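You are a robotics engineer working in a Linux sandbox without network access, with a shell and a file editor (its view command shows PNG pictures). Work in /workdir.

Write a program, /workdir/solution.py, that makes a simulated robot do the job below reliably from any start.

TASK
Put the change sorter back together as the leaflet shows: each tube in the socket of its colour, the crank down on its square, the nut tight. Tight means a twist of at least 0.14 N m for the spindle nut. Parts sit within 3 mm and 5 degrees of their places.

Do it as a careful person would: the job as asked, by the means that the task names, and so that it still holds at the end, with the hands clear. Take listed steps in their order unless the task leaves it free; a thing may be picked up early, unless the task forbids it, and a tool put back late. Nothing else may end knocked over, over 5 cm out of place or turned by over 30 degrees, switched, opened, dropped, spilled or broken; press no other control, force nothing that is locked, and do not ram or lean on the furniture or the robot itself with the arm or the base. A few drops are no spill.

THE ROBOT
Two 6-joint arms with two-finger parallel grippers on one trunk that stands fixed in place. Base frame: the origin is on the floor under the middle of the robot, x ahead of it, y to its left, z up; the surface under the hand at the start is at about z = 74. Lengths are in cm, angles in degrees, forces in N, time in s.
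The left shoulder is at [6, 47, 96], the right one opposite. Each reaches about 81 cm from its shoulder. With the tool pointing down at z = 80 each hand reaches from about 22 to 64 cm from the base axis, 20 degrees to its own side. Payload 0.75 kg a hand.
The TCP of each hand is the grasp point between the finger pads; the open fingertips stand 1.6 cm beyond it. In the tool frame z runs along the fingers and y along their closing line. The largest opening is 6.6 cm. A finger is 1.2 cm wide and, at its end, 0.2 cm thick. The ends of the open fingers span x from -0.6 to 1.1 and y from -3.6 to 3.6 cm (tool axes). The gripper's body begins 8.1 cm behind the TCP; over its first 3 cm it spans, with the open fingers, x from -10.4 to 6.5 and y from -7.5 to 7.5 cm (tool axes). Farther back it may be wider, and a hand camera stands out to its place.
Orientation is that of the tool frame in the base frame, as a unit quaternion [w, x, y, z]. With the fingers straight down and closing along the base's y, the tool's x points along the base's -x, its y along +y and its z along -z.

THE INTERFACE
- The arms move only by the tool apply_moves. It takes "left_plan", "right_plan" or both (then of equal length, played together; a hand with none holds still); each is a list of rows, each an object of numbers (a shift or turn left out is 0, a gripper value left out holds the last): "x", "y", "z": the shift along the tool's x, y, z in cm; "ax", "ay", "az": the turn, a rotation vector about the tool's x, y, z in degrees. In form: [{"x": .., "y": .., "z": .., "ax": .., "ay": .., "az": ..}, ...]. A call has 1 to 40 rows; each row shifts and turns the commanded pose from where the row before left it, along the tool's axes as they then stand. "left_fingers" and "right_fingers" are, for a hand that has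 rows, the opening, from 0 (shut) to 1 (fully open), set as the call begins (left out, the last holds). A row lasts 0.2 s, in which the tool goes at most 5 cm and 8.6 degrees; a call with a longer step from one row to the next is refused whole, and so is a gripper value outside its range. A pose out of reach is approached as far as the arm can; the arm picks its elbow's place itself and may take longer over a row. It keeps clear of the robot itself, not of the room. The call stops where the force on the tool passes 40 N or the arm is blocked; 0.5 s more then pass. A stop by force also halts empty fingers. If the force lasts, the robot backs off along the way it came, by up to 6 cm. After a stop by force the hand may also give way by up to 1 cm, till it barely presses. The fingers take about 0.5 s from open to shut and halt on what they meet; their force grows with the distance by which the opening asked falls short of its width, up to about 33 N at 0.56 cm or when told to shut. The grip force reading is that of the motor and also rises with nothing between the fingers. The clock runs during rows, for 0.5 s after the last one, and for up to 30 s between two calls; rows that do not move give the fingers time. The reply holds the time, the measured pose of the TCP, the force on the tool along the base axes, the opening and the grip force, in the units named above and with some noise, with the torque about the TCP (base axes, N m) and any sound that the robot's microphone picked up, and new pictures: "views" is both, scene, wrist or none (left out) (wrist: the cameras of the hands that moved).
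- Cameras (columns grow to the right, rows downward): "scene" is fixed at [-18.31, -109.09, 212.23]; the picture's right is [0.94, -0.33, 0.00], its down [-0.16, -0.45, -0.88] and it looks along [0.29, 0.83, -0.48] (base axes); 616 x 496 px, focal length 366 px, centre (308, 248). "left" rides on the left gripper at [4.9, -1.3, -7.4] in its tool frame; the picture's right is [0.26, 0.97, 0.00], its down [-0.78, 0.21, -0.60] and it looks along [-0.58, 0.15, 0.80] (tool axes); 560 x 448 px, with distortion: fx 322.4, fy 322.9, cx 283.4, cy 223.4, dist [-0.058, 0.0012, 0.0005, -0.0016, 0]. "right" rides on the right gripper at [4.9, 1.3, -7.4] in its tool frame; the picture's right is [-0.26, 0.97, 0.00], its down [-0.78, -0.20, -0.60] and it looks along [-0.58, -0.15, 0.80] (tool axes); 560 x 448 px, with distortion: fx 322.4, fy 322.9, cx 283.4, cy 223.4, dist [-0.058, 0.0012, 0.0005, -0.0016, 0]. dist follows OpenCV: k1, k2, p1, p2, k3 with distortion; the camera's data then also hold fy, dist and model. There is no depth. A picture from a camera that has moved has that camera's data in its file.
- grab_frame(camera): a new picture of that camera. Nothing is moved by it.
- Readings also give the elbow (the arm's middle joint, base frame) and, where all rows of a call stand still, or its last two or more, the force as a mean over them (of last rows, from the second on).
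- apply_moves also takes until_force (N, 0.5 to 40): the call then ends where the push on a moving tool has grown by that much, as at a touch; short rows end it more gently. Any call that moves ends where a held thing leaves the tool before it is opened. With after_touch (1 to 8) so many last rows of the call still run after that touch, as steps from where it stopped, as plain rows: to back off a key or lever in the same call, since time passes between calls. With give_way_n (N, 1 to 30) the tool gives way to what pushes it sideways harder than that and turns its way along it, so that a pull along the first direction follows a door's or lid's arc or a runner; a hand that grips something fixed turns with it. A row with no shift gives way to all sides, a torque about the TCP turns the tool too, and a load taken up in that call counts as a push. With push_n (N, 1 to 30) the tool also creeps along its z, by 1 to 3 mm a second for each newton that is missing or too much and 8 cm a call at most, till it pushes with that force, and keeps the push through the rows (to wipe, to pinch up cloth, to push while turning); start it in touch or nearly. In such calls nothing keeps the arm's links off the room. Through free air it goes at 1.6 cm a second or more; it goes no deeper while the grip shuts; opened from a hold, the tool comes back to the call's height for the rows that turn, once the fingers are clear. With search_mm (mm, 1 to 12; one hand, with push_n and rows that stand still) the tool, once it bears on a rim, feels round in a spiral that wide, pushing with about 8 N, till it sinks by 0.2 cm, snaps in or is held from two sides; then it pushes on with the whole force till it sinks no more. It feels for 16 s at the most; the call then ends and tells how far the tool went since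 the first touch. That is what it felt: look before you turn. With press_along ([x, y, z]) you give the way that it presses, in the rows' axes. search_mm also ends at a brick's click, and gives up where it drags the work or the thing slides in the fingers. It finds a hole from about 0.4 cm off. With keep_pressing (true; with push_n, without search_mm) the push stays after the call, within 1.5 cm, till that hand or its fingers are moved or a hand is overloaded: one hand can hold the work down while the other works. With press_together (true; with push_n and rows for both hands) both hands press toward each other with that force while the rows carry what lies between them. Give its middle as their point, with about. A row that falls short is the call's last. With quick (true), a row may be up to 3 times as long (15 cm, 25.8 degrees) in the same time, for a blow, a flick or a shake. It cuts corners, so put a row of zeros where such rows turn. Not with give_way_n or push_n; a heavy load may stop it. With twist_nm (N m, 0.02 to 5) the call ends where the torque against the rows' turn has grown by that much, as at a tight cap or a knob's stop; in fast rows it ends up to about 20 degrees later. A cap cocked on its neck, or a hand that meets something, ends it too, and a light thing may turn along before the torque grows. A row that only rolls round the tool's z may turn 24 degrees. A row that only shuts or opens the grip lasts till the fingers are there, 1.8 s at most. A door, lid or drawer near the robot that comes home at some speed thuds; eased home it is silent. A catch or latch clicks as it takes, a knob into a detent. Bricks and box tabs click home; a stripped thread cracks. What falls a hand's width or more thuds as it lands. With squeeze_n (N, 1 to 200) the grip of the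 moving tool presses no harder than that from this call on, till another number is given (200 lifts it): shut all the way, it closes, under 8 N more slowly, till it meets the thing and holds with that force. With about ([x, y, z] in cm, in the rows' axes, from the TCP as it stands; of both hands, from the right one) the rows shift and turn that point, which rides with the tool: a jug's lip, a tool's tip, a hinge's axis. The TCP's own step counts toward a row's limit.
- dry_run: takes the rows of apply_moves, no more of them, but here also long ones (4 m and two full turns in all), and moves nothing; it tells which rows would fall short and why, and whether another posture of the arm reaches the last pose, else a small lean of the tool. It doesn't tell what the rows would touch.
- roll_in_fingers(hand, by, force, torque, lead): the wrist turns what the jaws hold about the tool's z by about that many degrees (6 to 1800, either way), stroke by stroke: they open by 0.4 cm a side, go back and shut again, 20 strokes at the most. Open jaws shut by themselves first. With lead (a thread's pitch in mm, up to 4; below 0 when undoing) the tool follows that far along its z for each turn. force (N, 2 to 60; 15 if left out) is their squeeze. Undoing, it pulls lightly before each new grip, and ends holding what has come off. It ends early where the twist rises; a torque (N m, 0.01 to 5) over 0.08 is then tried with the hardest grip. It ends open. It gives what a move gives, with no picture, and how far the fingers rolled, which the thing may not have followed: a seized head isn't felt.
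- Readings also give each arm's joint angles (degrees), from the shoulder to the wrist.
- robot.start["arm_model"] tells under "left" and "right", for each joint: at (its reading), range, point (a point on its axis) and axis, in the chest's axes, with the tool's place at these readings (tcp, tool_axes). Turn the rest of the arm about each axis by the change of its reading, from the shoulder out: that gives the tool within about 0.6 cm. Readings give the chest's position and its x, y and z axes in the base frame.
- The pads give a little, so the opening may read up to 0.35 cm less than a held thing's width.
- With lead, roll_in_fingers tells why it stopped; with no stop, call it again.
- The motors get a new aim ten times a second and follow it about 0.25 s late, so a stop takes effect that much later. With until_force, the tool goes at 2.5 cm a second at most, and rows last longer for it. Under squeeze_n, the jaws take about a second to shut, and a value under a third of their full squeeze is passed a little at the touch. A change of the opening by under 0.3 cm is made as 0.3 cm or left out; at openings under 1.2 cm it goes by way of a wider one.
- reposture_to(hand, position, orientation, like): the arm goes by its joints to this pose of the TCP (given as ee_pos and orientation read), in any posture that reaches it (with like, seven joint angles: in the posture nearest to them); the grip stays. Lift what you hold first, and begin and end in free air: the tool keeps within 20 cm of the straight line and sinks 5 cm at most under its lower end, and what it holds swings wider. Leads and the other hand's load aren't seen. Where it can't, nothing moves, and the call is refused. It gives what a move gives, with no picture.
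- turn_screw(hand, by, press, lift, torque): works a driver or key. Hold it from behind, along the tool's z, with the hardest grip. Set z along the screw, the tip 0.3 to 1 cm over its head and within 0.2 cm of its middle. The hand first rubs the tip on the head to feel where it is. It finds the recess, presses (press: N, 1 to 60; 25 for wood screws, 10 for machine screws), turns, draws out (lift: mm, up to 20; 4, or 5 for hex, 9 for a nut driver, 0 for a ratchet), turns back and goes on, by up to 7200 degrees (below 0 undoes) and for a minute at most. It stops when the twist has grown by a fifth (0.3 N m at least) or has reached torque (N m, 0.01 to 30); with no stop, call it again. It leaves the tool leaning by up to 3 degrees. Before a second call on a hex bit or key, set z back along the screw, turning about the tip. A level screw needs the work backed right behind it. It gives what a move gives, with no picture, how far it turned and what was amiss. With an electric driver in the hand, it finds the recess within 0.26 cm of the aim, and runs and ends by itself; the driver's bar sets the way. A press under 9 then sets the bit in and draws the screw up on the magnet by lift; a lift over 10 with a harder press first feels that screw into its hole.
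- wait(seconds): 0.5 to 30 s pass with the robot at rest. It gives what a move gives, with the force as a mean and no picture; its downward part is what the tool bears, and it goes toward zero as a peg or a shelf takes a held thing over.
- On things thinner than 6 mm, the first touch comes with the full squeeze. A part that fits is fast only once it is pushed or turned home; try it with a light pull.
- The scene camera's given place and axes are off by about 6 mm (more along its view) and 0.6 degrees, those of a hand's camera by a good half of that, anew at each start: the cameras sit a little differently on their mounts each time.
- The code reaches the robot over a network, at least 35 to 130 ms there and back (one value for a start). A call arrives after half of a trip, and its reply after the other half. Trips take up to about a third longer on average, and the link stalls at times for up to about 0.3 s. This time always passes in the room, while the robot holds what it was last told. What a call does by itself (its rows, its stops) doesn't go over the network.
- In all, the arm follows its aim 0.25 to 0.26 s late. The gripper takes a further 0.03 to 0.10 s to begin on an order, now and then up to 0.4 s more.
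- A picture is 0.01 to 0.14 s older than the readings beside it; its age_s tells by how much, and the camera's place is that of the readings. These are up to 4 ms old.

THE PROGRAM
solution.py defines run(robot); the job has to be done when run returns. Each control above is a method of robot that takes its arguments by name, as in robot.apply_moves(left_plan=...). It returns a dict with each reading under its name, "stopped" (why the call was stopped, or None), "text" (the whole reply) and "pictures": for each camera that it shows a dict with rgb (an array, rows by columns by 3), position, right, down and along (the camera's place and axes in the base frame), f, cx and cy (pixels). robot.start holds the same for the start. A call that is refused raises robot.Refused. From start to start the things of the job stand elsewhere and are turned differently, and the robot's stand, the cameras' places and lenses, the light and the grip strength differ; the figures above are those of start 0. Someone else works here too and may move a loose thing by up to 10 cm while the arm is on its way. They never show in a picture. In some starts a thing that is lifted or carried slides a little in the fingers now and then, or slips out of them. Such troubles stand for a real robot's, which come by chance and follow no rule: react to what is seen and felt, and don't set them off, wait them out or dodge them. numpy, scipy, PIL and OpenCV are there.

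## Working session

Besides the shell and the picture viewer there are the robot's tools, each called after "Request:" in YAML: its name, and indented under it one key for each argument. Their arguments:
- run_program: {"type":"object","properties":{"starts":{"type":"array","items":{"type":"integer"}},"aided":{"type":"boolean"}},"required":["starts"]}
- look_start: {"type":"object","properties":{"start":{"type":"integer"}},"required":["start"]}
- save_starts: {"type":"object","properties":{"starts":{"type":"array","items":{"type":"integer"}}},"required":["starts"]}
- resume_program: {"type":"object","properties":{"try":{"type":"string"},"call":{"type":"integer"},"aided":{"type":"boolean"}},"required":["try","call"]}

Start 0 reads:
clock: 0.0
left_ee_pos: [30.62, 28.54, 111.53]
left_orientation: [-0.008, 0.002, 1.0, 0.006]
left_force: [0.1, -0.2, -0.8]
left_wrist_torque: [0.02, -0.02, 0.02]
left_gripper_width: 6.6
left_gripper_force: 0.0
left_joint angles: [36.8, -8.3, 0.0, 88.8, 0.0, 100.7, 36.6]
left_elbow: [7.28, 46.1, 126.51]
right_ee_pos: [35.05, -1.85, 98.57]
right_orientation: [-0.007, -0.004, 1.0, -0.01]
right_force: [-0.6, 0.9, 0.2]
right_wrist_torque: [0.02, 0.01, 0.02]
right_gripper_width: 6.6
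right_gripper_force: 0.1
right_joint angles: [57.2, 41.9, 0.0, 40.1, 0.1, 99.4, 56.7]
right_elbow: [19.2, -26.39, 114.4]
chest position: [-0.02, -0.0, 96.0]
chest axes: [[1.0, -0.0002, 0.0], [0.0002, 1.0, 0.0], [0.0, 0.0, 1.0]]
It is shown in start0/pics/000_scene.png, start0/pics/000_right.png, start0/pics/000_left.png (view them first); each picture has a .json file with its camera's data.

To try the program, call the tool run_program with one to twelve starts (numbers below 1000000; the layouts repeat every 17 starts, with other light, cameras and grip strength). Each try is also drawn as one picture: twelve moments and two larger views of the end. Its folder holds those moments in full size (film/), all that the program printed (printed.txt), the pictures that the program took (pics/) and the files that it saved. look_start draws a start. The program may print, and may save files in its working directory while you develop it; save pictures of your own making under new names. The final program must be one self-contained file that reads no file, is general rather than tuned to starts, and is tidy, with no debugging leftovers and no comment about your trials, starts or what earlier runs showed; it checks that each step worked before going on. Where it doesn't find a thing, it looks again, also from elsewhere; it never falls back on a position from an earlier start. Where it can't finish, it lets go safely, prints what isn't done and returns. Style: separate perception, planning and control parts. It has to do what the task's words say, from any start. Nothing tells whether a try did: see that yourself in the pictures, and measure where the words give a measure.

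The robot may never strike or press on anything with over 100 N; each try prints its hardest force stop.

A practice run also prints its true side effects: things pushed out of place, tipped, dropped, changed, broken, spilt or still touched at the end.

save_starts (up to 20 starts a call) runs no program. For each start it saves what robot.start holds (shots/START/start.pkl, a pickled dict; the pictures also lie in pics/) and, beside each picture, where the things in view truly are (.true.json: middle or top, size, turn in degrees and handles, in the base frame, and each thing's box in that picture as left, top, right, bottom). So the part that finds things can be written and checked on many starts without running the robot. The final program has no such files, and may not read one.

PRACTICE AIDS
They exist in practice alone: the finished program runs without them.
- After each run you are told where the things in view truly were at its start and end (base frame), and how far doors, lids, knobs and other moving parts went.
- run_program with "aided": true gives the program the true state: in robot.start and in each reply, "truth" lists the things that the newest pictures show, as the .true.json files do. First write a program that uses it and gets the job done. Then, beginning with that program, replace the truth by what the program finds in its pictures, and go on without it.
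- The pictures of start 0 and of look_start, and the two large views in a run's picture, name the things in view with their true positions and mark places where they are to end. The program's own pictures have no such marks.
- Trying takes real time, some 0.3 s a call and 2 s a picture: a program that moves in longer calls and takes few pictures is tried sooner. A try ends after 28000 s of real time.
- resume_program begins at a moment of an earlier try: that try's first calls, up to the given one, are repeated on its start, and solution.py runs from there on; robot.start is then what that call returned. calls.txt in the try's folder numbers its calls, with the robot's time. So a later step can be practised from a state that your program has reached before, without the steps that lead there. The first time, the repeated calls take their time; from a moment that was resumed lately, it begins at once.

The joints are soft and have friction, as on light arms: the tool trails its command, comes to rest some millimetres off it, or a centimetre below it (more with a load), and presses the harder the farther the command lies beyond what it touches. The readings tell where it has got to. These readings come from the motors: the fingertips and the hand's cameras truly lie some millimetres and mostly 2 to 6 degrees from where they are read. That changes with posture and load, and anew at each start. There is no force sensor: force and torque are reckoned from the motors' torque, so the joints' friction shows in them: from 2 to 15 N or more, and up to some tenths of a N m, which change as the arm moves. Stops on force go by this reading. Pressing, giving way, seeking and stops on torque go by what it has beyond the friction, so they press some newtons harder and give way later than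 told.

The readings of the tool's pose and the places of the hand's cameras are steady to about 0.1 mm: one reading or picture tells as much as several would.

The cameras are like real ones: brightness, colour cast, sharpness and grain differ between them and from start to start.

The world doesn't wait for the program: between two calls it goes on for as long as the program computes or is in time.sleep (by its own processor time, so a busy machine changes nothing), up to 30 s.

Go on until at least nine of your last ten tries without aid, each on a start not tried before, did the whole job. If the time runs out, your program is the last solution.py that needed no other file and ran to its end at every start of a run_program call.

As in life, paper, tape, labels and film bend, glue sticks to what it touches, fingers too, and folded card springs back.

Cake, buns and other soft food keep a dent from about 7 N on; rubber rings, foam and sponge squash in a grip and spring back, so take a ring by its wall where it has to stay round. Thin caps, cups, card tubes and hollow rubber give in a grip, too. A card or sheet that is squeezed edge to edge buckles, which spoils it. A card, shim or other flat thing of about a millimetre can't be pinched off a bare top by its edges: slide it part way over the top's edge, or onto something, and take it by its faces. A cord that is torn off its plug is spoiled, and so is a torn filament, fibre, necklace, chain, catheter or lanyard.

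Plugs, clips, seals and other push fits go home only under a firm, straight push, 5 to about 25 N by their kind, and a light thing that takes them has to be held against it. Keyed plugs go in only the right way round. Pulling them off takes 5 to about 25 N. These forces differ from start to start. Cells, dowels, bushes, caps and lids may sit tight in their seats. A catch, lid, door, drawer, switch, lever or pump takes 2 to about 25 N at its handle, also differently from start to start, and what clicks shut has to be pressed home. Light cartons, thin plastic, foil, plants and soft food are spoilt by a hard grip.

```bash
cd /workdir; ls -laR . | head -50; cat start0/pics/*.json; nproc; free -g; python3 -c "import cv2, scipy, numpy; print(cv2.__version__, scipy.__version__, numpy.__version__)"; pip list 2>/dev/null
```

```text
.:
total 16
drwxr-xr-x  4 agent agent 4096 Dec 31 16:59 .
drwxr-xr-x 22 root  root  4096 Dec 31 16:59 ..
drwxr-xr-x  2 agent agent 4096 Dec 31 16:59 pics
drwxr-xr-x  3 agent agent 4096 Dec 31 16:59 start0

./pics:
total 8
drwxr-xr-x 2 agent agent 4096 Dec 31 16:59 .
drwxr-xr-x 4 agent agent 4096 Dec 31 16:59 ..

./start0:
total 12
drwxr-xr-x 3 agent agent 4096 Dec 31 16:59 .
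drwxr-xr-x 4 agent agent 4096 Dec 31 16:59 ..
drwxr-xr-x 2 agent agent 4096 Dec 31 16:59 pics

./start0/pics:
total 1116
drwxr-xr-x 2 agent agent   4096 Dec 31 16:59 .
drwxr-xr-x 3 agent agent   4096 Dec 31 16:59 ..
-rw-r--r-- 1 agent agent    271 Jan  1  1970 000_left.json
-rw-r--r-- 1 agent agent 380743 Jan  1  1970 000_left.png
-rw-r--r-- 1 agent agent    276 Jan  1  1970 000_right.json
-rw-r--r-- 1 agent agent 311104 Jan  1  1970 000_right.png
-rw-r--r-- 1 agent agent    199 Jan  1  1970 000_scene.json
-rw-r--r-- 1 agent agent 428097 Jan  1  1970 000_scene.png
{"position": [25.92, 27.23, 118.94], "right": [-0.2543, 0.967, 0.0148], "down": [0.7851, 0.1975, 0.5871], "along": [0.5648, 0.1609, -0.8094], "f": 322.4, "cx": 283.4, "cy": 223.4, "fy": 322.9, "dist": [-0.058, 0.0012, 0.0005, -0.0016, 0], "model": "radial", "age_s": 0.1}{"position": [30.18, -0.47, 106.03], "right": [0.2472, 0.9687, -0.0225], "down": [0.7853, -0.1867, 0.5903], "along": [0.5677, -0.1636, -0.8069], "f": 322.4, "cx": 283.4, "cy": 223.4, "fy": 322.9, "dist": [-0.058, 0.0012, 0.0005, -0.0016, 0], "model": "radial", "age_s": 0.098}{"position": [-18.31, -109.09, 212.23], "right": [0.9428, -0.3333, 0.0], "down": [-0.1602, -0.4533, -0.8768], "along": [0.2922, 0.8267, -0.4808], "f": 365.7, "cx": 308.0, "cy": 248.0, "age_s": 0.087}2
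               total        used        free      shared  buff/cache   available
Mem:               3           0           3           0           0           3
Swap:              0           0           0
4.12.0 1.16.1 2.3.5
```

View /workdir/start0/pics/000_scene.png

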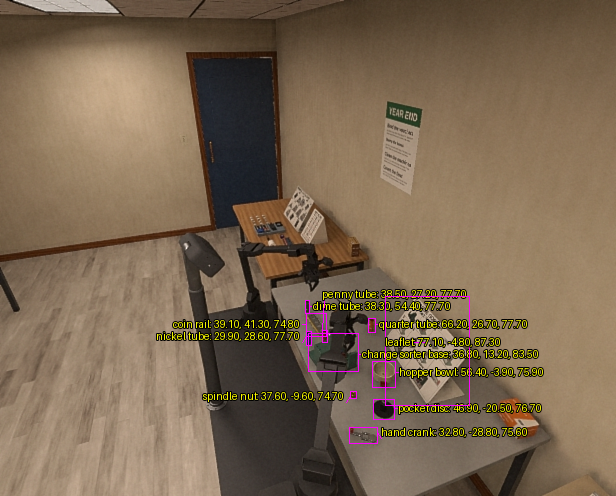

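View /workdir/start0/pics/000_right.png

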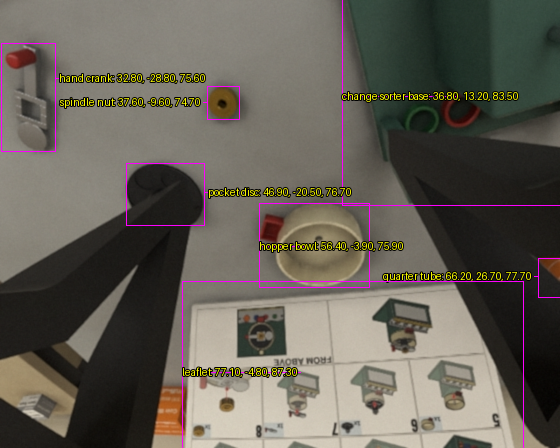

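View /workdir/start0/pics/000_left.png

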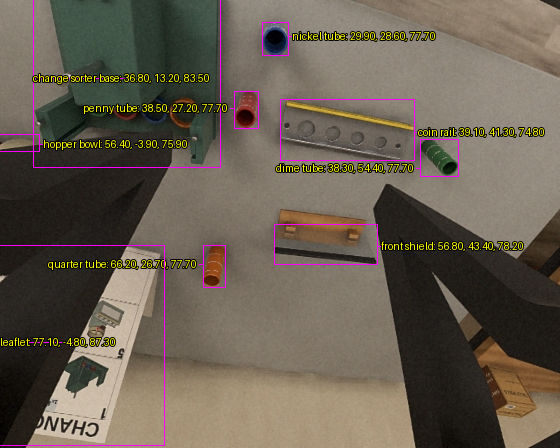

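Request:
save_starts:
  starts: [0,1,2,3,4,5,6,7,8,9,10,11,12,13,14,15,16]

```text
shots/0: start.pkl, pics/000_scene.true.json, pics/000_right.true.json, pics/000_left.true.json
shots/1: start.pkl, pics/000_scene.true.json, pics/000_right.true.json, pics/000_left.true.json
shots/2: start.pkl, pics/000_scene.true.json, pics/000_right.true.json, pics/000_left.true.json
shots/3: start.pkl, pics/000_scene.true.json, pics/000_right.true.json, pics/000_left.true.json
shots/4: start.pkl, pics/000_scene.true.json, pics/000_right.true.json, pics/000_left.true.json
shots/5: start.pkl, pics/000_scene.true.json, pics/000_right.true.json, pics/000_left.true.json
shots/6: start.pkl, pics/000_scene.true.json, pics/000_right.true.json, pics/000_left.true.json
shots/7: start.pkl, pics/000_scene.true.json, pics/000_right.true.json, pics/000_left.true.json
shots/8: start.pkl, pics/000_scene.true.json, pics/000_right.true.json, pics/000_left.true.json
shots/9: start.pkl, pics/000_scene.true.json, pics/000_right.true.json, pics/000_left.true.json
shots/10: start.pkl, pics/000_scene.true.json, pics/000_right.true.json, pics/000_left.true.json
shots/11: start.pkl, pics/000_scene.true.json, pics/000_right.true.json, pics/000_left.true.json
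shots/12: start.pkl, pics/000_scene.true.json, pics/000_right.true.json, pics/000_left.true.json
shots/13: start.pkl, pics/000_scene.true.json, pics/000_right.true.json, pics/000_left.true.json
shots/14: start.pkl, pics/000_scene.true.json, pics/000_right.true.json, pics/000_left.true.json
shots/15: start.pkl, pics/000_scene.true.json, pics/000_right.true.json, pics/000_left.true.json
shots/16: start.pkl, pics/000_scene.true.json, pics/000_right.true.json, pics/000_left.true.json
```

```bash
cd /workdir; ls -R shots/0; cat shots/0/pics/000_scene.true.json; echo; cat shots/0/pics/000_left.true.json; python3 -c "
import pickle
d=pickle.load(open('shots/0/start.pkl','rb'))
for k,v in d.items():
    if k=='pictures':
        for c,p in v.items(): print(c,{a:(b if a!='rgb' else b.shape) for a,b in p.items()})
    else: print(k,':',v)
"
```

```text
shots/0:
pics
start.pkl

shots/0/pics:
000_left.json
000_left.png
000_left.true.json
000_right.json
000_right.png
000_right.true.json
000_scene.json
000_scene.png
000_scene.true.json
{"time_s": 0.0, "things": [{"name": "change sorter base", "centre": [36.8, 13.2, 83.5], "size": [19.0, 18.0, 19.0], "yaw": 97.0, "tilt": 0, "foot_top_z": [74.0, 93.0], "box": [308, 333, 358, 371]}, {"name": "dime tube", "centre": [38.3, 54.4, 77.7], "size": [2.3, 2.3, 7.5], "yaw": -87.0, "tilt": 0, "foot_top_z": [74.0, 81.5], "box": [305, 300, 309, 313]}, {"name": "penny tube", "centre": [38.5, 27.2, 77.7], "size": [2.4, 2.4, 7.5], "yaw": -52.0, "tilt": 0, "foot_top_z": [74.0, 81.5], "box": [322, 330, 327, 342]}, {"name": "nickel tube", "centre": [29.9, 28.6, 77.7], "size": [2.6, 2.6, 7.5], "yaw": 161.0, "tilt": 0, "foot_top_z": [74.0, 81.5], "box": [306, 331, 311, 345]}, {"name": "quarter tube", "centre": [66.2, 26.7, 77.7], "size": [2.9, 2.9, 7.5],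 "yaw": 159.0, "tilt": 0, "foot_top_z": [74.0, 81.5], "box": [368, 318, 375, 332]}, {"name": "front shield", "centre": [56.8, 43.4, 78.2], "size": [16.4, 0.4, 7.6], "yaw": -85.0, "tilt": 2, "foot_top_z": [74.4, 82.0]}, {"name": "coin rail", "centre": [39.1, 41.3, 74.8], "size": [18.2, 5.1, 1.6], "yaw": -86.0, "tilt": 0, "foot_top_z": [74.0, 75.6], "box": [306, 313, 326, 336]}, {"name": "hopper bowl", "centre": [56.4, -3.9, 75.9], "size": [10.5, 14.0, 3.8], "yaw": -29.0, "tilt": 0, "foot_top_z": [74.0, 77.8], "box": [372, 361, 395, 387]}, {"name": "pocket disc", "centre": [46.9, -20.5, 76.7], "size": [9.2, 9.2, 5.4], "yaw": 18.0, "tilt": 0, "foot_top_z": [74.0, 79.4], "box": [373, 399, 394, 419]}, {"name": "hand crank", "centre": [32.8, -28.8, 75.6], "size": [11.1, 3.2, 3.2], "yaw": 143.0, "tilt": 0, "foot_top_z": [74.0, 77.2], "box": [349, 427, 377, 443]}, {"name": "spindle nut", "centre": [37.6, -9.6, 74.7], "size": [2.8, 2.8, 1.4], "yaw": -20.0, "tilt": 0, "foot_top_z": [74.0, 75.4], "box": [350, 391, 356, 398]}, {"name": "leaflet", "centre": [77.1, -4.8, 87.3], "size": [42.0, 19.3, 26.5], "yaw": -94.0, "tilt": 0, "foot_top_z": [74.0, 100.5], "box": [385, 296, 469, 405]}]}
{"time_s": 0.0, "things": [{"name": "change sorter base", "centre": [36.8, 13.2, 83.5], "size": [19.0, 18.0, 19.0], "yaw": 97.0, "tilt": 0, "foot_top_z": [74.0, 93.0], "box": [33, -14, 220, 167]}, {"name": "dime tube", "centre": [38.3, 54.4, 77.7], "size": [2.3, 2.3, 7.5], "yaw": -87.0, "tilt": 0, "foot_top_z": [74.0, 81.5], "box": [420, 139, 458, 176]}, {"name": "penny tube", "centre": [38.5, 27.2, 77.7], "size": [2.4, 2.4, 7.5], "yaw": -52.0, "tilt": 0, "foot_top_z": [74.0, 81.5], "box": [234, 91, 258, 128]}, {"name": "nickel tube", "centre": [29.9, 28.6, 77.7], "size": [2.6, 2.6, 7.5], "yaw": 161.0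, "tilt": 0, "foot_top_z": [74.0, 81.5], "box": [262, 22, 288, 55]}, {"name": "quarter tube", "centre": [66.2, 26.7, 77.7], "size": [2.9, 2.9, 7.5], "yaw": 159.0, "tilt": 0, "foot_top_z": [74.0, 81.5], "box": [203, 245, 225, 287]}, {"name": "front shield", "centre": [56.8, 43.4, 78.2], "size": [16.4, 0.4, 7.6], "yaw": -85.0, "tilt": 2, "foot_top_z": [74.4, 82.0], "box": [274, 224, 377, 264]}, {"name": "coin rail", "centre": [39.1, 41.3, 74.8], "size": [18.2, 5.1, 1.6], "yaw": -86.0, "tilt": 0, "foot_top_z": [74.0, 75.6], "box": [280, 99, 414, 160]}, {"name": "hopper bowl", "centre": [56.4, -3.9, 75.9], "size": [10.5, 14.0, 3.8], "yaw": -29.0, "tilt": 0, "foot_top_z": [74.0, 77.8], "box": [-10, 134, 39, 151]}, {"name": "pocket disc", "centre": [46.9, -20.5, 76.7], "size": [9.2, 9.2, 5.4], "yaw": 18.0, "tilt": 0, "foot_top_z": [74.0, 79.4]}, {"name": "hand crank", "centre": [32.8, -28.8, 75.6], "size": [11.1, 3.2, 3.2], "yaw": 143.0, "tilt": 0, "foot_top_z": [74.0, 77.2]}, {"name": "spindle nut", "centre": [37.6, -9.6, 74.7], "size": [2.8, 2.8, 1.4], "yaw": -20.0, "tilt": 0, "foot_top_z": [74.0, 75.4]}, {"name": "leaflet", "centre": [77.1, -4.8, 87.3], "size": [42.0, 19.3, 26.5], "yaw": -94.0, "tilt": 0, "foot_top_z": [74.0, 100.5], "box": [-11, 245, 164, 445]}]}stopped : None
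text : clock: 0.0
left_ee_pos: [30.62, 28.54, 111.53]
left_orientation: [-0.008, 0.002, 1.0, 0.006]
left_force: [0.1, -0.2, -0.8]
left_wrist_torque: [0.02, -0.02, 0.02]
left_gripper_width: 6.6
left_gripper_force: 0.0
left_joint angles: [36.8, -8.3, 0.0, 88.8, 0.0, 100.7, 36.6]
left_elbow: [7.28, 46.1, 126.51]
right_ee_pos: [35.05, -1.85, 98.57]
right_orientation: [-0.007, -0.004, 1.0, -0.01]
right_force: [-0.6, 0.9, 0.2]
right_wrist_torque: [0.02, 0.01, 0.02]
right_gripper_width: 6.6
right_gripper_force: 0.1
right_joint angles: [57.2, 41.9, 0.0, 40.1, 0.1, 99.4, 56.7]
right_elbow: [19.2, -26.39, 114.4]
chest position: [-0.02, -0.0, 96.0]
chest axes: [[1.0, -0.0002, 0.0], [0.0002, 1.0, 0.0], [0.0, 0.0, 1.0]]
clock : 0.0
left_ee_pos : [30.62, 28.54, 111.53]
left_orientation : [-0.008, 0.002, 1.0, 0.006]
left_force : [0.1, -0.2, -0.8]
left_wrist_torque : [0.02, -0.02, 0.02]
left_gripper_width : 6.6
left_gripper_force : 0.0
left_joint angles : [36.8, -8.3, 0.0, 88.8, 0.0, 100.7, 36.6]
left_elbow : [7.28, 46.1, 126.51]
right_ee_pos : [35.05, -1.85, 98.57]
right_orientation : [-0.007, -0.004, 1.0, -0.01]
right_force : [-0.6, 0.9, 0.2]
right_wrist_torque : [0.02, 0.01, 0.02]
right_gripper_width : 6.6
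right_gripper_force : 0.1
right_joint angles : [57.2, 41.9, 0.0, 40.1, 0.1, 99.4, 56.7]
right_elbow : [19.2, -26.39, 114.4]
chest position : [-0.02, -0.0, 96.0]
chest axes : [[1.0, -0.0002, 0.0], [0.0002, 1.0, 0.0], [0.0, 0.0, 1.0]]
scene {'position': array([ -18.31, -109.09,  212.23]), 'right': array([ 0.9428, -0.3333,  0.    ]), 'down': array([-0.1602, -0.4533, -0.8768]), 'along': array([ 0.2922,  0.8267, -0.4808]), 'f': 365.7, 'cx': 308.0, 'cy': 248.0, 'age_s': 0.087, 'rgb': (496, 616, 3)}
right {'position': array([ 30.18,  -0.47, 106.03]), 'right': array([ 0.2472,  0.9687, -0.0225]), 'down': array([ 0.7853, -0.1867,  0.5903]), 'along': array([ 0.5677, -0.1636, -0.8069]), 'f': 322.4, 'cx': 283.4, 'cy': 223.4, 'fy': 322.9, 'dist': array([-0.058 ,  0.0012,  0.0005, -0.0016,  0.    ]), 'model': 'radial', 'age_s': 0.098, 'rgb': (448, 560, 3)}
left {'position': array([ 25.92,  27.23, 118.94]), 'right': array([-0.2543,  0.967 ,  0.0148]), 'down': array([0.7851, 0.1975, 0.5871]), 'along': array([ 0.5648,  0.1609, -0.8094]), 'f': 322.4, 'cx': 283.4, 'cy': 223.4, 'fy': 322.9, 'dist': array([-0.058 ,  0.0012,  0.0005, -0.0016,  0.    ]), 'model': 'radial', 'age_s': 0.1, 'rgb': (448, 560, 3)}
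arm_model : {'left': {'at': [36.84, -8.29, 0.0, 88.76, 0.03, 100.66, 36.64], 'range': [[-175.0, 175.0], [-104.0, 70.0], [0.0, 0.0], [2.0, 178.0], [-175.0, 175.0], [-105.0, 126.0], [-175.0, 175.0]], 'point': [[6.0, 47.0, -4.8], [6.0, 47.0, 0.0], [6.0, 47.0, 0.0], [7.26, 46.06, 30.55], [23.04, 34.23, 33.85], [30.93, 28.32, 35.51], [30.76, 28.44, 25.04]], 'axis': [[0.0, 0.0, -1.0], [0.5996, 0.8003, 0.0], [0.0, 0.0, 0.0], [0.5996, 0.8003, 0.0], [-0.7893, 0.5913, -0.1655], [0.5996, 0.8003, -0.0005], [0.0162, -0.0115, 0.9998]], 'slides': [False, False, False, False, False, False, False], 'tcp': [30.62, 28.55, 15.54], 'tool_axes': [[-0.9999, 0.0026, 0.0155], [0.0028, 0.9999, 0.0115], [-0.0155, 0.0115, -0.9998]]}, 'right': {'at': [57.22, 41.87, 0.0, 40.11, 0.07, 99.38, 56.73], 'range': [[-175.0, 175.0], [-104.0, 70.0], [0.0, 0.0], [2.0, 178.0], [-175.0, 175.0], [-105.0, 126.0], [-175.0, 175.0]], 'point': [[6.0, -47.0, -4.81], [6.0, -47.0, 0.0], [6.0, -47.0, 0.0], [19.24, -26.44, 18.36], [29.97, -9.79, 21.15], [35.33, -1.46, 22.55], [35.18, -1.66, 12.08]], 'axis': [[0.0, 0.0, 1.0], [-0.8407, 0.5415, 0.0], [0.0, 0.0, 0.0], [-0.8407, 0.5415, 0.0], [0.5362, 0.8325, 0.1394], [-0.8408, 0.5413, 0.0013], [-0.0139, -0.0193, -0.9997]], 'slides': [False, False, False, False, False, False, False], 'tcp': [35.06, -1.85, 2.58], 'tool_axes': [[-0.9999, -0.0077, 0.0133], [-0.008, 0.9998, -0.0192], [-0.0131, -0.0193, -0.9997]]}}
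```

```bash
cd /workdir; python3 -c "
import json,pickle
for s in range(17):
    T={}
    for c in ['scene','left','right']:
        for t in json.load(open(f'shots/{s}/pics/000_{c}.true.json'))['things']: T[t['name']]=t
    d=pickle.load(open(f'shots/{s}/start.pkl','rb'))
    print('--',s,d['left_ee_pos'],d['right_ee_pos'],d['chest position'], d['pictures']['scene']['position'])
    for n,t in T.items(): print('   ',n,t['centre'],t['size'],t['yaw'],t['tilt'],t['foot_top_z'])
"
```

```text
-- 0 [30.62, 28.54, 111.53] [35.05, -1.85, 98.57] [-0.02, -0.0, 96.0] [ -18.31 -109.09  212.23]
    change sorter base [36.8, 13.2, 83.5] [19.0, 18.0, 19.0] 97.0 0 [74.0, 93.0]
    dime tube [38.3, 54.4, 77.7] [2.3, 2.3, 7.5] -87.0 0 [74.0, 81.5]
    penny tube [38.5, 27.2, 77.7] [2.4, 2.4, 7.5] -52.0 0 [74.0, 81.5]
    nickel tube [29.9, 28.6, 77.7] [2.6, 2.6, 7.5] 161.0 0 [74.0, 81.5]
    quarter tube [66.2, 26.7, 77.7] [2.9, 2.9, 7.5] 159.0 0 [74.0, 81.5]
    front shield [56.8, 43.4, 78.2] [16.4, 0.4, 7.6] -85.0 2 [74.4, 82.0]
    coin rail [39.1, 41.3, 74.8] [18.2, 5.1, 1.6] -86.0 0 [74.0, 75.6]
    hopper bowl [56.4, -3.9, 75.9] [10.5, 14.0, 3.8] -29.0 0 [74.0, 77.8]
    pocket disc [46.9, -20.5, 76.7] [9.2, 9.2, 5.4] 18.0 0 [74.0, 79.4]
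    hand crank [32.8, -28.8, 75.6] [11.1, 3.2, 3.2] 143.0 0 [74.0, 77.2]
    spindle nut [37.6, -9.6, 74.7] [2.8, 2.8, 1.4] -20.0 0 [74.0, 75.4]
    leaflet [77.1, -4.8, 87.3] [42.0, 19.3, 26.5] -94.0 0 [74.0, 100.5]
-- 1 [26.83, 10.97, 108.16] [31.16, -16.71, 104.61] [-0.0, -0.01, 96.01] [-53.37 -81.08 179.03]
    change sorter base [54.0, -0.4, 83.5] [19.0, 18.0, 19.0] -6.0 0 [74.0, 93.0]
    dime tube [38.5, 35.0, 77.7] [2.3, 2.3, 7.5] 16.0 0 [74.0, 81.5]
    penny tube [46.9, 41.6, 77.7] [2.4, 2.4, 7.5] 174.0 0 [74.0, 81.5]
    nickel tube [51.2, 19.9, 77.7] [2.6, 2.6, 7.5] -97.0 0 [74.0, 81.5]
    quarter tube [33.8, 2.6, 77.7] [2.9, 2.9, 7.5] -138.0 0 [74.0, 81.5]
    front shield [69.4, 20.8, 78.2] [16.4, 0.4, 7.6] -74.0 2 [74.4, 82.0]
    coin rail [36.2, 16.2, 74.8] [18.2, 5.1, 1.6] -180.0 0 [74.0, 75.6]
    hopper bowl [52.9, -22.4, 75.9] [10.5, 14.0, 3.8] -163.0 0 [74.0, 77.8]
    pocket disc [51.7, -44.9, 76.7] [9.2, 9.2, 5.4] 21.0 0 [74.0, 79.4]
    hand crank [32.3, -17.6, 75.6] [11.1, 3.2, 3.2] -24.0 0 [74.0, 77.2]
    spindle nut [41.3, -15.3, 74.7] [2.8, 2.8, 1.4] 109.0 0 [74.0, 75.4]
-- 2 [28.29, 6.17, 103.96] [34.84, -23.1, 108.7] [-0.0, 0.0, 96.0] [-93.23 -89.15 229.7 ]
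    change sorter base [40.4, -5.1, 83.5] [19.0, 18.0, 19.0] -173.0 0 [74.0, 93.0]
    dime tube [30.9, 28.4, 77.7] [2.3, 2.3, 7.5] -133.0 0 [74.0, 81.5]
    penny tube [48.9, 8.5, 77.7] [2.4, 2.4, 7.5] 119.0 0 [74.0, 81.5]
    nickel tube [21.4, 16.9, 77.7] [2.6, 2.6, 7.5] -89.0 0 [74.0, 81.5]
    quarter tube [37.5, 10.4, 77.7] [2.9, 2.9, 7.5] -168.0 0 [74.0, 81.5]
    front shield [53.0, 22.7, 78.2] [16.4, 0.4, 7.6] -108.0 2 [74.4, 82.0]
    coin rail [40.3, 32.5, 74.8] [18.2, 5.1, 1.6] 92.0 0 [74.0, 75.6]
    hopper bowl [49.4, -24.8, 75.9] [10.5, 14.0, 3.8] -86.0 0 [74.0, 77.8]
    pocket disc [33.8, -40.5, 76.7] [9.2, 9.2, 5.4] -114.0 0 [74.0, 79.4]
    hand crank [26.9, -22.4, 75.6] [11.1, 3.2, 3.2] -13.0 0 [74.0, 77.2]
    spindle nut [58.4, -40.4, 74.7] [2.8, 2.8, 1.4] -163.0 0 [74.0, 75.4]
    shield stand [53.1, 22.7, 75.1] [15.0, 6.0, 2.2] -108.0 0 [74.0, 76.2]
-- 3 [31.47, 16.34, 110.4] [27.11, -10.0, 105.62] [0.0, -0.0, 95.99] [ -72.87 -141.17  210.7 ]
    change sorter base [52.5, 6.2, 83.5] [19.0, 18.0, 19.0] -96.0 0 [74.0, 93.0]
    dime tube [39.3, 18.9, 77.7] [2.3, 2.3, 7.5] 33.0 0 [74.0, 81.5]
    penny tube [34.3, 28.5, 77.7] [2.4, 2.4, 7.5] 148.0 0 [74.0, 81.5]
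    nickel tube [29.4, 38.4, 77.7] [2.6, 2.6, 7.5] -18.0 0 [74.0, 81.5]
    quarter tube [32.7, 4.0, 77.7] [2.9, 2.9, 7.5] -27.0 0 [74.0, 81.5]
    front shield [58.9, 29.8, 78.2] [16.4, 0.4, 7.6] -99.0 2 [74.4, 82.0]
    coin rail [47.0, 34.2, 74.8] [18.2, 5.1, 1.6] 89.0 0 [74.0, 75.6]
    hopper bowl [49.1, -18.2, 75.9] [10.5, 14.0, 3.8] -143.0 0 [74.0, 77.8]
    pocket disc [55.4, -35.3, 76.7] [9.2, 9.2, 5.4] 17.0 0 [74.0, 79.4]
    hand crank [30.8, 16.1, 75.6] [11.1, 3.2, 3.2] 111.0 0 [74.0, 77.2]
    spindle nut [35.9, -22.6, 74.7] [2.8, 2.8, 1.4] -17.0 0 [74.0, 75.4]
-- 4 [34.5, 7.5, 102.39] [35.8, -26.31, 106.93] [0.0, 0.01, 96.01] [-61.55 -69.1  192.56]
    change sorter base [46.5, 0.8, 83.5] [19.0, 18.0, 19.0] -173.0 0 [74.0, 93.0]
    dime tube [36.4, 36.2, 77.7] [2.3, 2.3, 7.5] -144.0 0 [74.0, 81.5]
    penny tube [30.2, -2.9, 77.7] [2.4, 2.4, 7.5] -97.0 0 [74.0, 81.5]
    nickel tube [36.2, 30.6, 77.7] [2.6, 2.6, 7.5] 151.0 0 [74.0, 81.5]
    quarter tube [34.2, 15.2, 77.7] [2.9, 2.9, 7.5] 10.0 0 [74.0, 81.5]
    front shield [58.6, 29.2, 78.2] [16.4, 0.4, 7.6] -61.0 2 [74.4, 82.0]
    coin rail [43.7, 26.0, 74.8] [18.2, 5.1, 1.6] 80.0 0 [74.0, 75.6]
    hopper bowl [51.8, -23.5, 75.9] [10.5, 14.0, 3.8] -51.0 0 [74.0, 77.8]
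    pocket disc [46.2, -43.9, 76.7] [9.2, 9.2, 5.4] 15.0 0 [74.0, 79.4]
    hand crank [32.0, -25.3, 75.6] [11.1, 3.2, 3.2] -116.0 0 [74.0, 77.2]
    spindle nut [57.2, -40.7, 74.7] [2.8, 2.8, 1.4] -107.0 0 [74.0, 75.4]
    shield stand [58.7, 29.3, 75.1] [15.0, 6.0, 2.2] -61.0 0 [74.0, 76.2]
-- 5 [28.2, 6.39, 106.27] [35.21, -22.5, 104.26] [-0.0, -0.01, 96.01] [-72.62 -97.46 220.45]
    change sorter base [46.8, -5.0, 83.5] [19.0, 18.0, 19.0] -90.0 0 [74.0, 93.0]
    dime tube [42.0, 7.7, 77.7] [2.3, 2.3, 7.5] -76.0 0 [74.0, 81.5]
    penny tube [33.1, -6.9, 77.7] [2.4, 2.4, 7.5] 59.0 0 [74.0, 81.5]
    nickel tube [29.7, 0.4, 77.7] [2.6, 2.6, 7.5] 13.0 0 [74.0, 81.5]
    quarter tube [44.9, 42.1, 77.7] [2.9, 2.9, 7.5] -72.0 0 [74.0, 81.5]
    front shield [46.3, 19.0, 78.2] [16.4, 0.4, 7.6] -110.0 2 [74.4, 82.0]
    coin rail [35.5, 16.7, 74.8] [18.2, 5.1, 1.6] -83.0 0 [74.0, 75.6]
    hopper bowl [56.9, -27.3, 75.9] [10.5, 14.0, 3.8] 56.0 0 [74.0, 77.8]
    pocket disc [59.3, -46.1, 76.7] [9.2, 9.2, 5.4] 177.0 0 [74.0, 79.4]
    hand crank [31.3, -21.5, 75.6] [11.1, 3.2, 3.2] 55.0 0 [74.0, 77.2]
    spindle nut [42.0, -31.4, 74.7] [2.8, 2.8, 1.4] -11.0 0 [74.0, 75.4]
    shield stand [46.4, 19.0, 75.1] [15.0, 6.0, 2.2] -110.0 0 [74.0, 76.2]
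-- 6 [32.29, 14.35, 102.72] [27.75, -7.87, 105.62] [0.0, -0.0, 96.0] [-116.21 -111.86  206.1 ]
    change sorter base [56.8, 0.0, 83.5] [19.0, 18.0, 19.0] -90.0 0 [74.0, 93.0]
    dime tube [43.4, -10.4, 77.7] [2.3, 2.3, 7.5] -178.0 0 [74.0, 81.5]
    penny tube [49.9, 38.5, 77.7] [2.4, 2.4, 7.5] 105.0 0 [74.0, 81.5]
    nickel tube [79.7, 30.6, 77.7] [2.6, 2.6, 7.5] 90.0 0 [74.0, 81.5]
    quarter tube [44.3, 8.5, 77.7] [2.9, 2.9, 7.5] 69.0 0 [74.0, 81.5]
    front shield [62.0, 24.8, 78.2] [16.4, 0.4, 7.6] -102.0 2 [74.4, 82.0]
    coin rail [46.1, 24.2, 74.8] [18.2, 5.1, 1.6] -47.0 0 [74.0, 75.6]
    hopper bowl [56.9, -21.1, 75.9] [10.5, 14.0, 3.8] -86.0 0 [74.0, 77.8]
    pocket disc [48.0, -39.8, 76.7] [9.2, 9.2, 5.4] -18.0 0 [74.0, 79.4]
    hand crank [42.3, -29.5, 75.6] [11.1, 3.2, 3.2] 169.0 0 [74.0, 77.2]
    spindle nut [39.1, -5.3, 74.7] [2.8, 2.8, 1.4] 161.0 0 [74.0, 75.4]
    shield stand [62.2, 24.8, 75.1] [15.0, 6.0, 2.2] -102.0 0 [74.0, 76.2]
-- 7 [30.85, 17.44, 109.39] [33.84, -9.72, 98.73] [-0.01, 0.01, 96.02] [-63.55 -57.27 228.46]
    change sorter base [46.0, 2.3, 83.5] [19.0, 18.0, 19.0] -86.0 0 [74.0, 93.0]
    dime tube [29.9, 31.3, 77.7] [2.3, 2.3, 7.5] 167.0 0 [74.0, 81.5]
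    penny tube [51.0, 29.9, 77.7] [2.4, 2.4, 7.5] -18.0 0 [74.0, 81.5]
    nickel tube [32.1, 21.6, 77.7] [2.6, 2.6, 7.5] -146.0 0 [74.0, 81.5]
    quarter tube [50.6, 43.5, 77.7] [2.9, 2.9, 7.5] -39.0 0 [74.0, 81.5]
    front shield [62.1, 26.9, 78.2] [16.4, 0.4, 7.6] -64.0 2 [74.4, 82.0]
    coin rail [42.3, 25.4, 74.8] [18.2, 5.1, 1.6] -94.0 0 [74.0, 75.6]
    hopper bowl [41.8, -20.8, 75.9] [10.5, 14.0, 3.8] 121.0 0 [74.0, 77.8]
    pocket disc [59.7, -34.0, 76.7] [9.2, 9.2, 5.4] 85.0 0 [74.0, 79.4]
    hand crank [36.6, -37.0, 75.6] [11.1, 3.2, 3.2] -76.0 0 [74.0, 77.2]
    spindle nut [28.9, -6.1, 74.7] [2.8, 2.8, 1.4] 80.0 0 [74.0, 75.4]
-- 8 [32.74, 13.32, 103.83] [32.5, -13.75, 98.71] [-0.0, -0.01, 96.0] [-34.71 -84.33 193.41]
    change sorter base [56.6, -4.2, 83.5] [19.0, 18.0, 19.0] -112.0 0 [74.0, 93.0]
    dime tube [42.5, 19.1, 77.7] [2.3, 2.3, 7.5] -168.0 0 [74.0, 81.5]
    penny tube [50.3, 36.9, 77.7] [2.4, 2.4, 7.5] 16.0 0 [74.0, 81.5]
    nickel tube [33.2, 23.4, 77.7] [2.6, 2.6, 7.5] 123.0 0 [74.0, 81.5]
    quarter tube [61.1, 25.5, 77.7] [2.9, 2.9, 7.5] -97.0 0 [74.0, 81.5]
    front shield [68.1, 18.1, 78.2] [16.4, 0.4, 7.6] -95.0 2 [74.4, 82.0]
    coin rail [36.6, 1.6, 74.8] [18.2, 5.1, 1.6] -72.0 0 [74.0, 75.6]
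    hopper bowl [58.9, -37.9, 75.9] [10.5, 14.0, 3.8] 150.0 0 [74.0, 77.8]
    pocket disc [37.9, -35.8, 76.7] [9.2, 9.2, 5.4] -169.0 0 [74.0, 79.4]
    hand crank [34.7, -17.3, 75.6] [11.1, 3.2, 3.2] 97.0 0 [74.0, 77.2]
    spindle nut [40.3, -25.9, 74.7] [2.8, 2.8, 1.4] -167.0 0 [74.0, 75.4]
-- 9 [33.08, 12.54, 98.78] [31.01, -16.97, 104.46] [0.02, 0.01, 96.0] [-12.61  -1.18 149.91]
    change sorter base [49.1, 1.9, 83.5] [19.0, 18.0, 19.0] -45.0 0 [74.0, 93.0]
    dime tube [61.8, 18.6, 77.7] [2.3, 2.3, 7.5] -48.0 0 [74.0, 81.5]
    penny tube [30.7, 13.4, 77.7] [2.4, 2.4, 7.5] -175.0 0 [74.0, 81.5]
    nickel tube [28.1, 18.5, 77.7] [2.6, 2.6, 7.5] -120.0 0 [74.0, 81.5]
    quarter tube [28.8, 5.7, 77.7] [2.9, 2.9, 7.5] -121.0 0 [74.0, 81.5]
    front shield [55.1, 28.2, 78.2] [16.4, 0.4, 7.6] -90.0 2 [74.4, 82.0]
    coin rail [42.9, 25.3, 74.8] [18.2, 5.1, 1.6] 126.0 0 [74.0, 75.6]
    hopper bowl [52.7, -21.0, 75.9] [10.5, 14.0, 3.8] -103.0 0 [74.0, 77.8]
    pocket disc [51.5, -46.1, 76.7] [9.2, 9.2, 5.4] 33.0 0 [74.0, 79.4]
    hand crank [39.6, -24.7, 75.6] [11.1, 3.2, 3.2] -86.0 0 [74.0, 77.2]
    spindle nut [50.3, -32.4, 74.7] [2.8, 2.8, 1.4] -156.0 0 [74.0, 75.4]
    shield stand [55.2, 28.2, 75.1] [15.0, 6.0, 2.2] -90.0 0 [74.0, 76.2]
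-- 10 [32.38, 14.22, 102.1] [32.52, -13.63, 98.82] [-0.02, -0.0, 96.0] [-49.59 -78.26 184.35]
    change sorter base [50.5, -0.3, 83.5] [19.0, 18.0, 19.0] -86.0 0 [74.0, 93.0]
    dime tube [35.7, 6.1, 77.7] [2.3, 2.3, 7.5] 157.0 0 [74.0, 81.5]
    penny tube [40.9, -16.4, 77.7] [2.4, 2.4, 7.5] 82.0 0 [74.0, 81.5]
    nickel tube [37.0, 10.9, 77.7] [2.6, 2.6, 7.5] 72.0 0 [74.0, 81.5]
    quarter tube [35.5, 22.6, 77.7] [2.9, 2.9, 7.5] 106.0 0 [74.0, 81.5]
    front shield [54.2, 21.3, 78.2] [16.4, 0.4, 7.6] -84.0 2 [74.4, 82.0]
    coin rail [44.7, 22.3, 74.8] [18.2, 5.1, 1.6] 84.0 0 [74.0, 75.6]
    hopper bowl [53.0, -21.0, 75.9] [10.5, 14.0, 3.8] -76.0 0 [74.0, 77.8]
    pocket disc [56.4, -36.2, 76.7] [9.2, 9.2, 5.4] -63.0 0 [74.0, 79.4]
    hand crank [39.8, -37.4, 75.6] [11.1, 3.2, 3.2] 79.0 0 [74.0, 77.2]
    spindle nut [33.4, -12.3, 74.7] [2.8, 2.8, 1.4] -180.0 0 [74.0, 75.4]
    shield stand [54.4, 21.3, 75.1] [15.0, 6.0, 2.2] -84.0 0 [74.0, 76.2]
-- 11 [26.53, 11.7, 107.9] [31.07, -16.83, 105.8] [-0.01, 0.03, 95.98] [  43.13 -107.74  180.55]
    change sorter base [53.7, 2.8, 83.5] [19.0, 18.0, 19.0] -105.0 0 [74.0, 93.0]
    dime tube [38.2, 28.2, 77.7] [2.3, 2.3, 7.5] 53.0 0 [74.0, 81.5]
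    penny tube [36.2, 3.9, 77.7] [2.4, 2.4, 7.5] -118.0 0 [74.0, 81.5]
    nickel tube [40.2, 20.7, 77.7] [2.6, 2.6, 7.5] 72.0 0 [74.0, 81.5]
    quarter tube [43.3, 32.7, 77.7] [2.9, 2.9, 7.5] -23.0 0 [74.0, 81.5]
    front shield [72.1, 24.3, 78.2] [16.4, 0.4, 7.6] -110.0 2 [74.4, 82.0]
    coin rail [50.3, 25.4, 74.8] [18.2, 5.1, 1.6] -93.0 0 [74.0, 75.6]
    hopper bowl [52.0, -24.5, 75.9] [10.5, 14.0, 3.8] -8.0 0 [74.0, 77.8]
    pocket disc [58.2, -42.8, 76.7] [9.2, 9.2, 5.4] 4.0 0 [74.0, 79.4]
    hand crank [36.4, -14.0, 75.6] [11.1, 3.2, 3.2] 17.0 0 [74.0, 77.2]
    spindle nut [48.0, -35.7, 74.7] [2.8, 2.8, 1.4] 126.0 0 [74.0, 75.4]
-- 12 [36.19, 28.24, 109.72] [34.93, -3.39, 98.63] [0.0, -0.01, 96.0] [-33.15 -56.53 227.56]
    change sorter base [54.9, 11.9, 83.5] [19.0, 18.0, 19.0] -112.0 0 [74.0, 93.0]
    dime tube [33.5, 39.8, 77.7] [2.3, 2.3, 7.5] 34.0 0 [74.0, 81.5]
    penny tube [35.9, 25.6, 77.7] [2.4, 2.4, 7.5] -10.0 0 [74.0, 81.5]
    nickel tube [35.4, 30.7, 77.7] [2.6, 2.6, 7.5] -52.0 0 [74.0, 81.5]
    quarter tube [37.8, 15.4, 77.7] [2.9, 2.9, 7.5] -177.0 0 [74.0, 81.5]
    front shield [66.5, 37.0, 78.2] [16.4, 0.4, 7.6] -115.0 2 [74.4, 82.0]
    coin rail [46.0, 40.0, 74.8] [18.2, 5.1, 1.6] -115.0 0 [74.0, 75.6]
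    hopper bowl [51.0, -14.8, 75.9] [10.5, 14.0, 3.8] -81.0 0 [74.0, 77.8]
    pocket disc [50.3, -30.0, 76.7] [9.2, 9.2, 5.4] -46.0 0 [74.0, 79.4]
    hand crank [38.7, -12.4, 75.6] [11.1, 3.2, 3.2] 101.0 0 [74.0, 77.2]
    spindle nut [45.4, -4.5, 74.7] [2.8, 2.8, 1.4] -94.0 0 [74.0, 75.4]
-- 13 [32.53, 13.91, 102.18] [33.83, -9.75, 98.61] [-0.01, -0.0, 96.01] [ 37.45 -97.44 207.86]
    change sorter base [45.2, 4.8, 83.5] [19.0, 18.0, 19.0] -84.0 0 [74.0, 93.0]
    dime tube [48.9, 19.3, 77.7] [2.3, 2.3, 7.5] 114.0 0 [74.0, 81.5]
    penny tube [37.9, 32.2, 77.7] [2.4, 2.4, 7.5] -122.0 0 [74.0, 81.5]
    nickel tube [33.1, 33.1, 77.7] [2.6, 2.6, 7.5] 17.0 0 [74.0, 81.5]
    quarter tube [59.1, 5.8, 77.7] [2.9, 2.9, 7.5] -90.0 0 [74.0, 81.5]
    front shield [56.9, 30.0, 78.2] [16.4, 0.4, 7.6] -103.0 2 [74.4, 82.0]
    coin rail [46.7, 31.9, 74.8] [18.2, 5.1, 1.6] -98.0 0 [74.0, 75.6]
    hopper bowl [52.4, -20.2, 75.9] [10.5, 14.0, 3.8] 89.0 0 [74.0, 77.8]
    pocket disc [37.2, -36.8, 76.7] [9.2, 9.2, 5.4] 68.0 0 [74.0, 79.4]
    hand crank [30.5, 17.4, 75.6] [11.1, 3.2, 3.2] 102.0 0 [74.0, 77.2]
    spindle nut [40.6, -15.2, 74.7] [2.8, 2.8, 1.4] 87.0 0 [74.0, 75.4]
    shield stand [57.0, 29.9, 75.1] [15.0, 6.0, 2.2] -103.0 0 [74.0, 76.2]
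-- 14 [26.77, 11.07, 108.23] [27.52, -8.76, 105.37] [0.01, 0.01, 95.99] [ -91.07 -188.91  213.91]
    change sorter base [54.9, -3.0, 83.5] [19.0, 18.0, 19.0] -95.0 0 [74.0, 93.0]
    dime tube [53.2, 44.3, 77.7] [2.3, 2.3, 7.5] -83.0 0 [74.0, 81.5]
    penny tube [35.7, 40.5, 77.7] [2.4, 2.4, 7.5] 107.0 0 [74.0, 81.5]
    nickel tube [39.1, 9.3, 77.7] [2.6, 2.6, 7.5] -42.0 0 [74.0, 81.5]
    quarter tube [32.2, 13.0, 77.7] [2.9, 2.9, 7.5] -52.0 0 [74.0, 81.5]
    front shield [63.4, 17.5, 78.2] [16.4, 0.4, 7.6] -97.0 2 [74.4, 82.0]
    coin rail [46.2, 24.9, 74.8] [18.2, 5.1, 1.6] -69.0 0 [74.0, 75.6]
    hopper bowl [47.2, -24.5, 75.9] [10.5, 14.0, 3.8] -38.0 0 [74.0, 77.8]
    pocket disc [59.6, -40.9, 76.7] [9.2, 9.2, 5.4] -95.0 0 [74.0, 79.4]
    hand crank [43.3, -43.1, 75.6] [11.1, 3.2, 3.2] -43.0 0 [74.0, 77.2]
    spindle nut [38.5, -6.6, 74.7] [2.8, 2.8, 1.4] -63.0 0 [74.0, 75.4]
-- 15 [37.3, 18.86, 101.46] [34.73, -5.42, 103.37] [0.01, -0.0, 95.97] [-189.61  -39.47  230.67]
    change sorter base [50.8, 4.2, 83.5] [19.0, 18.0, 19.0] -86.0 0 [74.0, 93.0]
    dime tube [28.9, 33.2, 77.7] [2.3, 2.3, 7.5] 101.0 0 [74.0, 81.5]
    penny tube [30.4, 27.6, 77.7] [2.4, 2.4, 7.5] -73.0 0 [74.0, 81.5]
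    nickel tube [34.2, 43.1, 77.7] [2.6, 2.6, 7.5] 43.0 0 [74.0, 81.5]
    quarter tube [52.4, 32.5, 77.7] [2.9, 2.9, 7.5] 154.0 0 [74.0, 81.5]
    front shield [60.7, 32.6, 78.2] [16.4, 0.4, 7.6] -80.0 2 [74.4, 82.0]
    coin rail [44.2, 30.2, 74.8] [18.2, 5.1, 1.6] -87.0 0 [74.0, 75.6]
    hopper bowl [60.8, -14.8, 75.9] [10.5, 14.0, 3.8] 75.0 0 [74.0, 77.8]
    pocket disc [40.0, -14.6, 76.7] [9.2, 9.2, 5.4] -26.0 0 [74.0, 79.4]
    hand crank [30.5, 3.3, 75.6] [11.1, 3.2, 3.2] -89.0 0 [74.0, 77.2]
    spindle nut [38.3, -36.1, 74.7] [2.8, 2.8, 1.4] -60.0 0 [74.0, 75.4]
    shield stand [60.9, 32.6, 75.1] [15.0, 6.0, 2.2] -80.0 0 [74.0, 76.2]
-- 16 [33.25, 12.06, 98.77] [33.58, -10.69, 98.76] [0.01, -0.0, 96.0] [ -54.71 -101.46  227.95]
    change sorter base [52.0, 4.5, 83.5] [19.0, 18.0, 19.0] 173.0 0 [74.0, 93.0]
    dime tube [60.0, 20.9, 77.7] [2.3, 2.3, 7.5] 7.0 0 [74.0, 81.5]
    penny tube [53.0, 22.3, 77.7] [2.4, 2.4, 7.5] -159.0 0 [74.0, 81.5]
    nickel tube [35.2, 17.8, 77.7] [2.6, 2.6, 7.5] -147.0 0 [74.0, 81.5]
    quarter tube [31.1, 11.4, 77.7] [2.9, 2.9, 7.5] 56.0 0 [74.0, 81.5]
    front shield [50.7, 35.1, 78.2] [16.4, 0.4, 7.6] -108.0 2 [74.4, 82.0]
    coin rail [39.7, 37.8, 74.8] [18.2, 5.1, 1.6] -83.0 0 [74.0, 75.6]
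    hopper bowl [54.7, -14.1, 75.9] [10.5, 14.0, 3.8] -102.0 0 [74.0, 77.8]
    pocket disc [60.9, -35.8, 76.7] [9.2, 9.2, 5.4] 93.0 0 [74.0, 79.4]
    hand crank [36.3, -21.0, 75.6] [11.1, 3.2, 3.2] -51.0 0 [74.0, 77.2]
    spindle nut [48.2, -29.5, 74.7] [2.8, 2.8, 1.4] 129.0 0 [74.0, 75.4]
    shield stand [50.8, 35.1, 75.1] [15.0, 6.0, 2.2] -108.0 0 [74.0, 76.2]
```

```bash
cd /workdir; mkdir -p v; python3 -c "
import cv2,numpy as np
ims=[cv2.imread(f'shots/{s}/pics/000_scene.png') for s in range(17)]
print([i.shape for i in ims])
ims=[cv2.resize(i,(616,496)) for i in ims]
cv2.imwrite('v/a.png',np.vstack([np.hstack(ims[0:3]),np.hstack(ims[3:6])]))
"
```

```text
[(496, 616, 3), (496, 616, 3), (496, 616, 3), (496, 616, 3), (496, 616, 3), (496, 616, 3), (496, 616, 3), (496, 616, 3), (496, 616, 3), (496, 616, 3), (496, 616, 3), (496, 616, 3), (496, 616, 3), (496, 616, 3), (496, 616, 3), (496, 616, 3), (496, 616, 3)]
```

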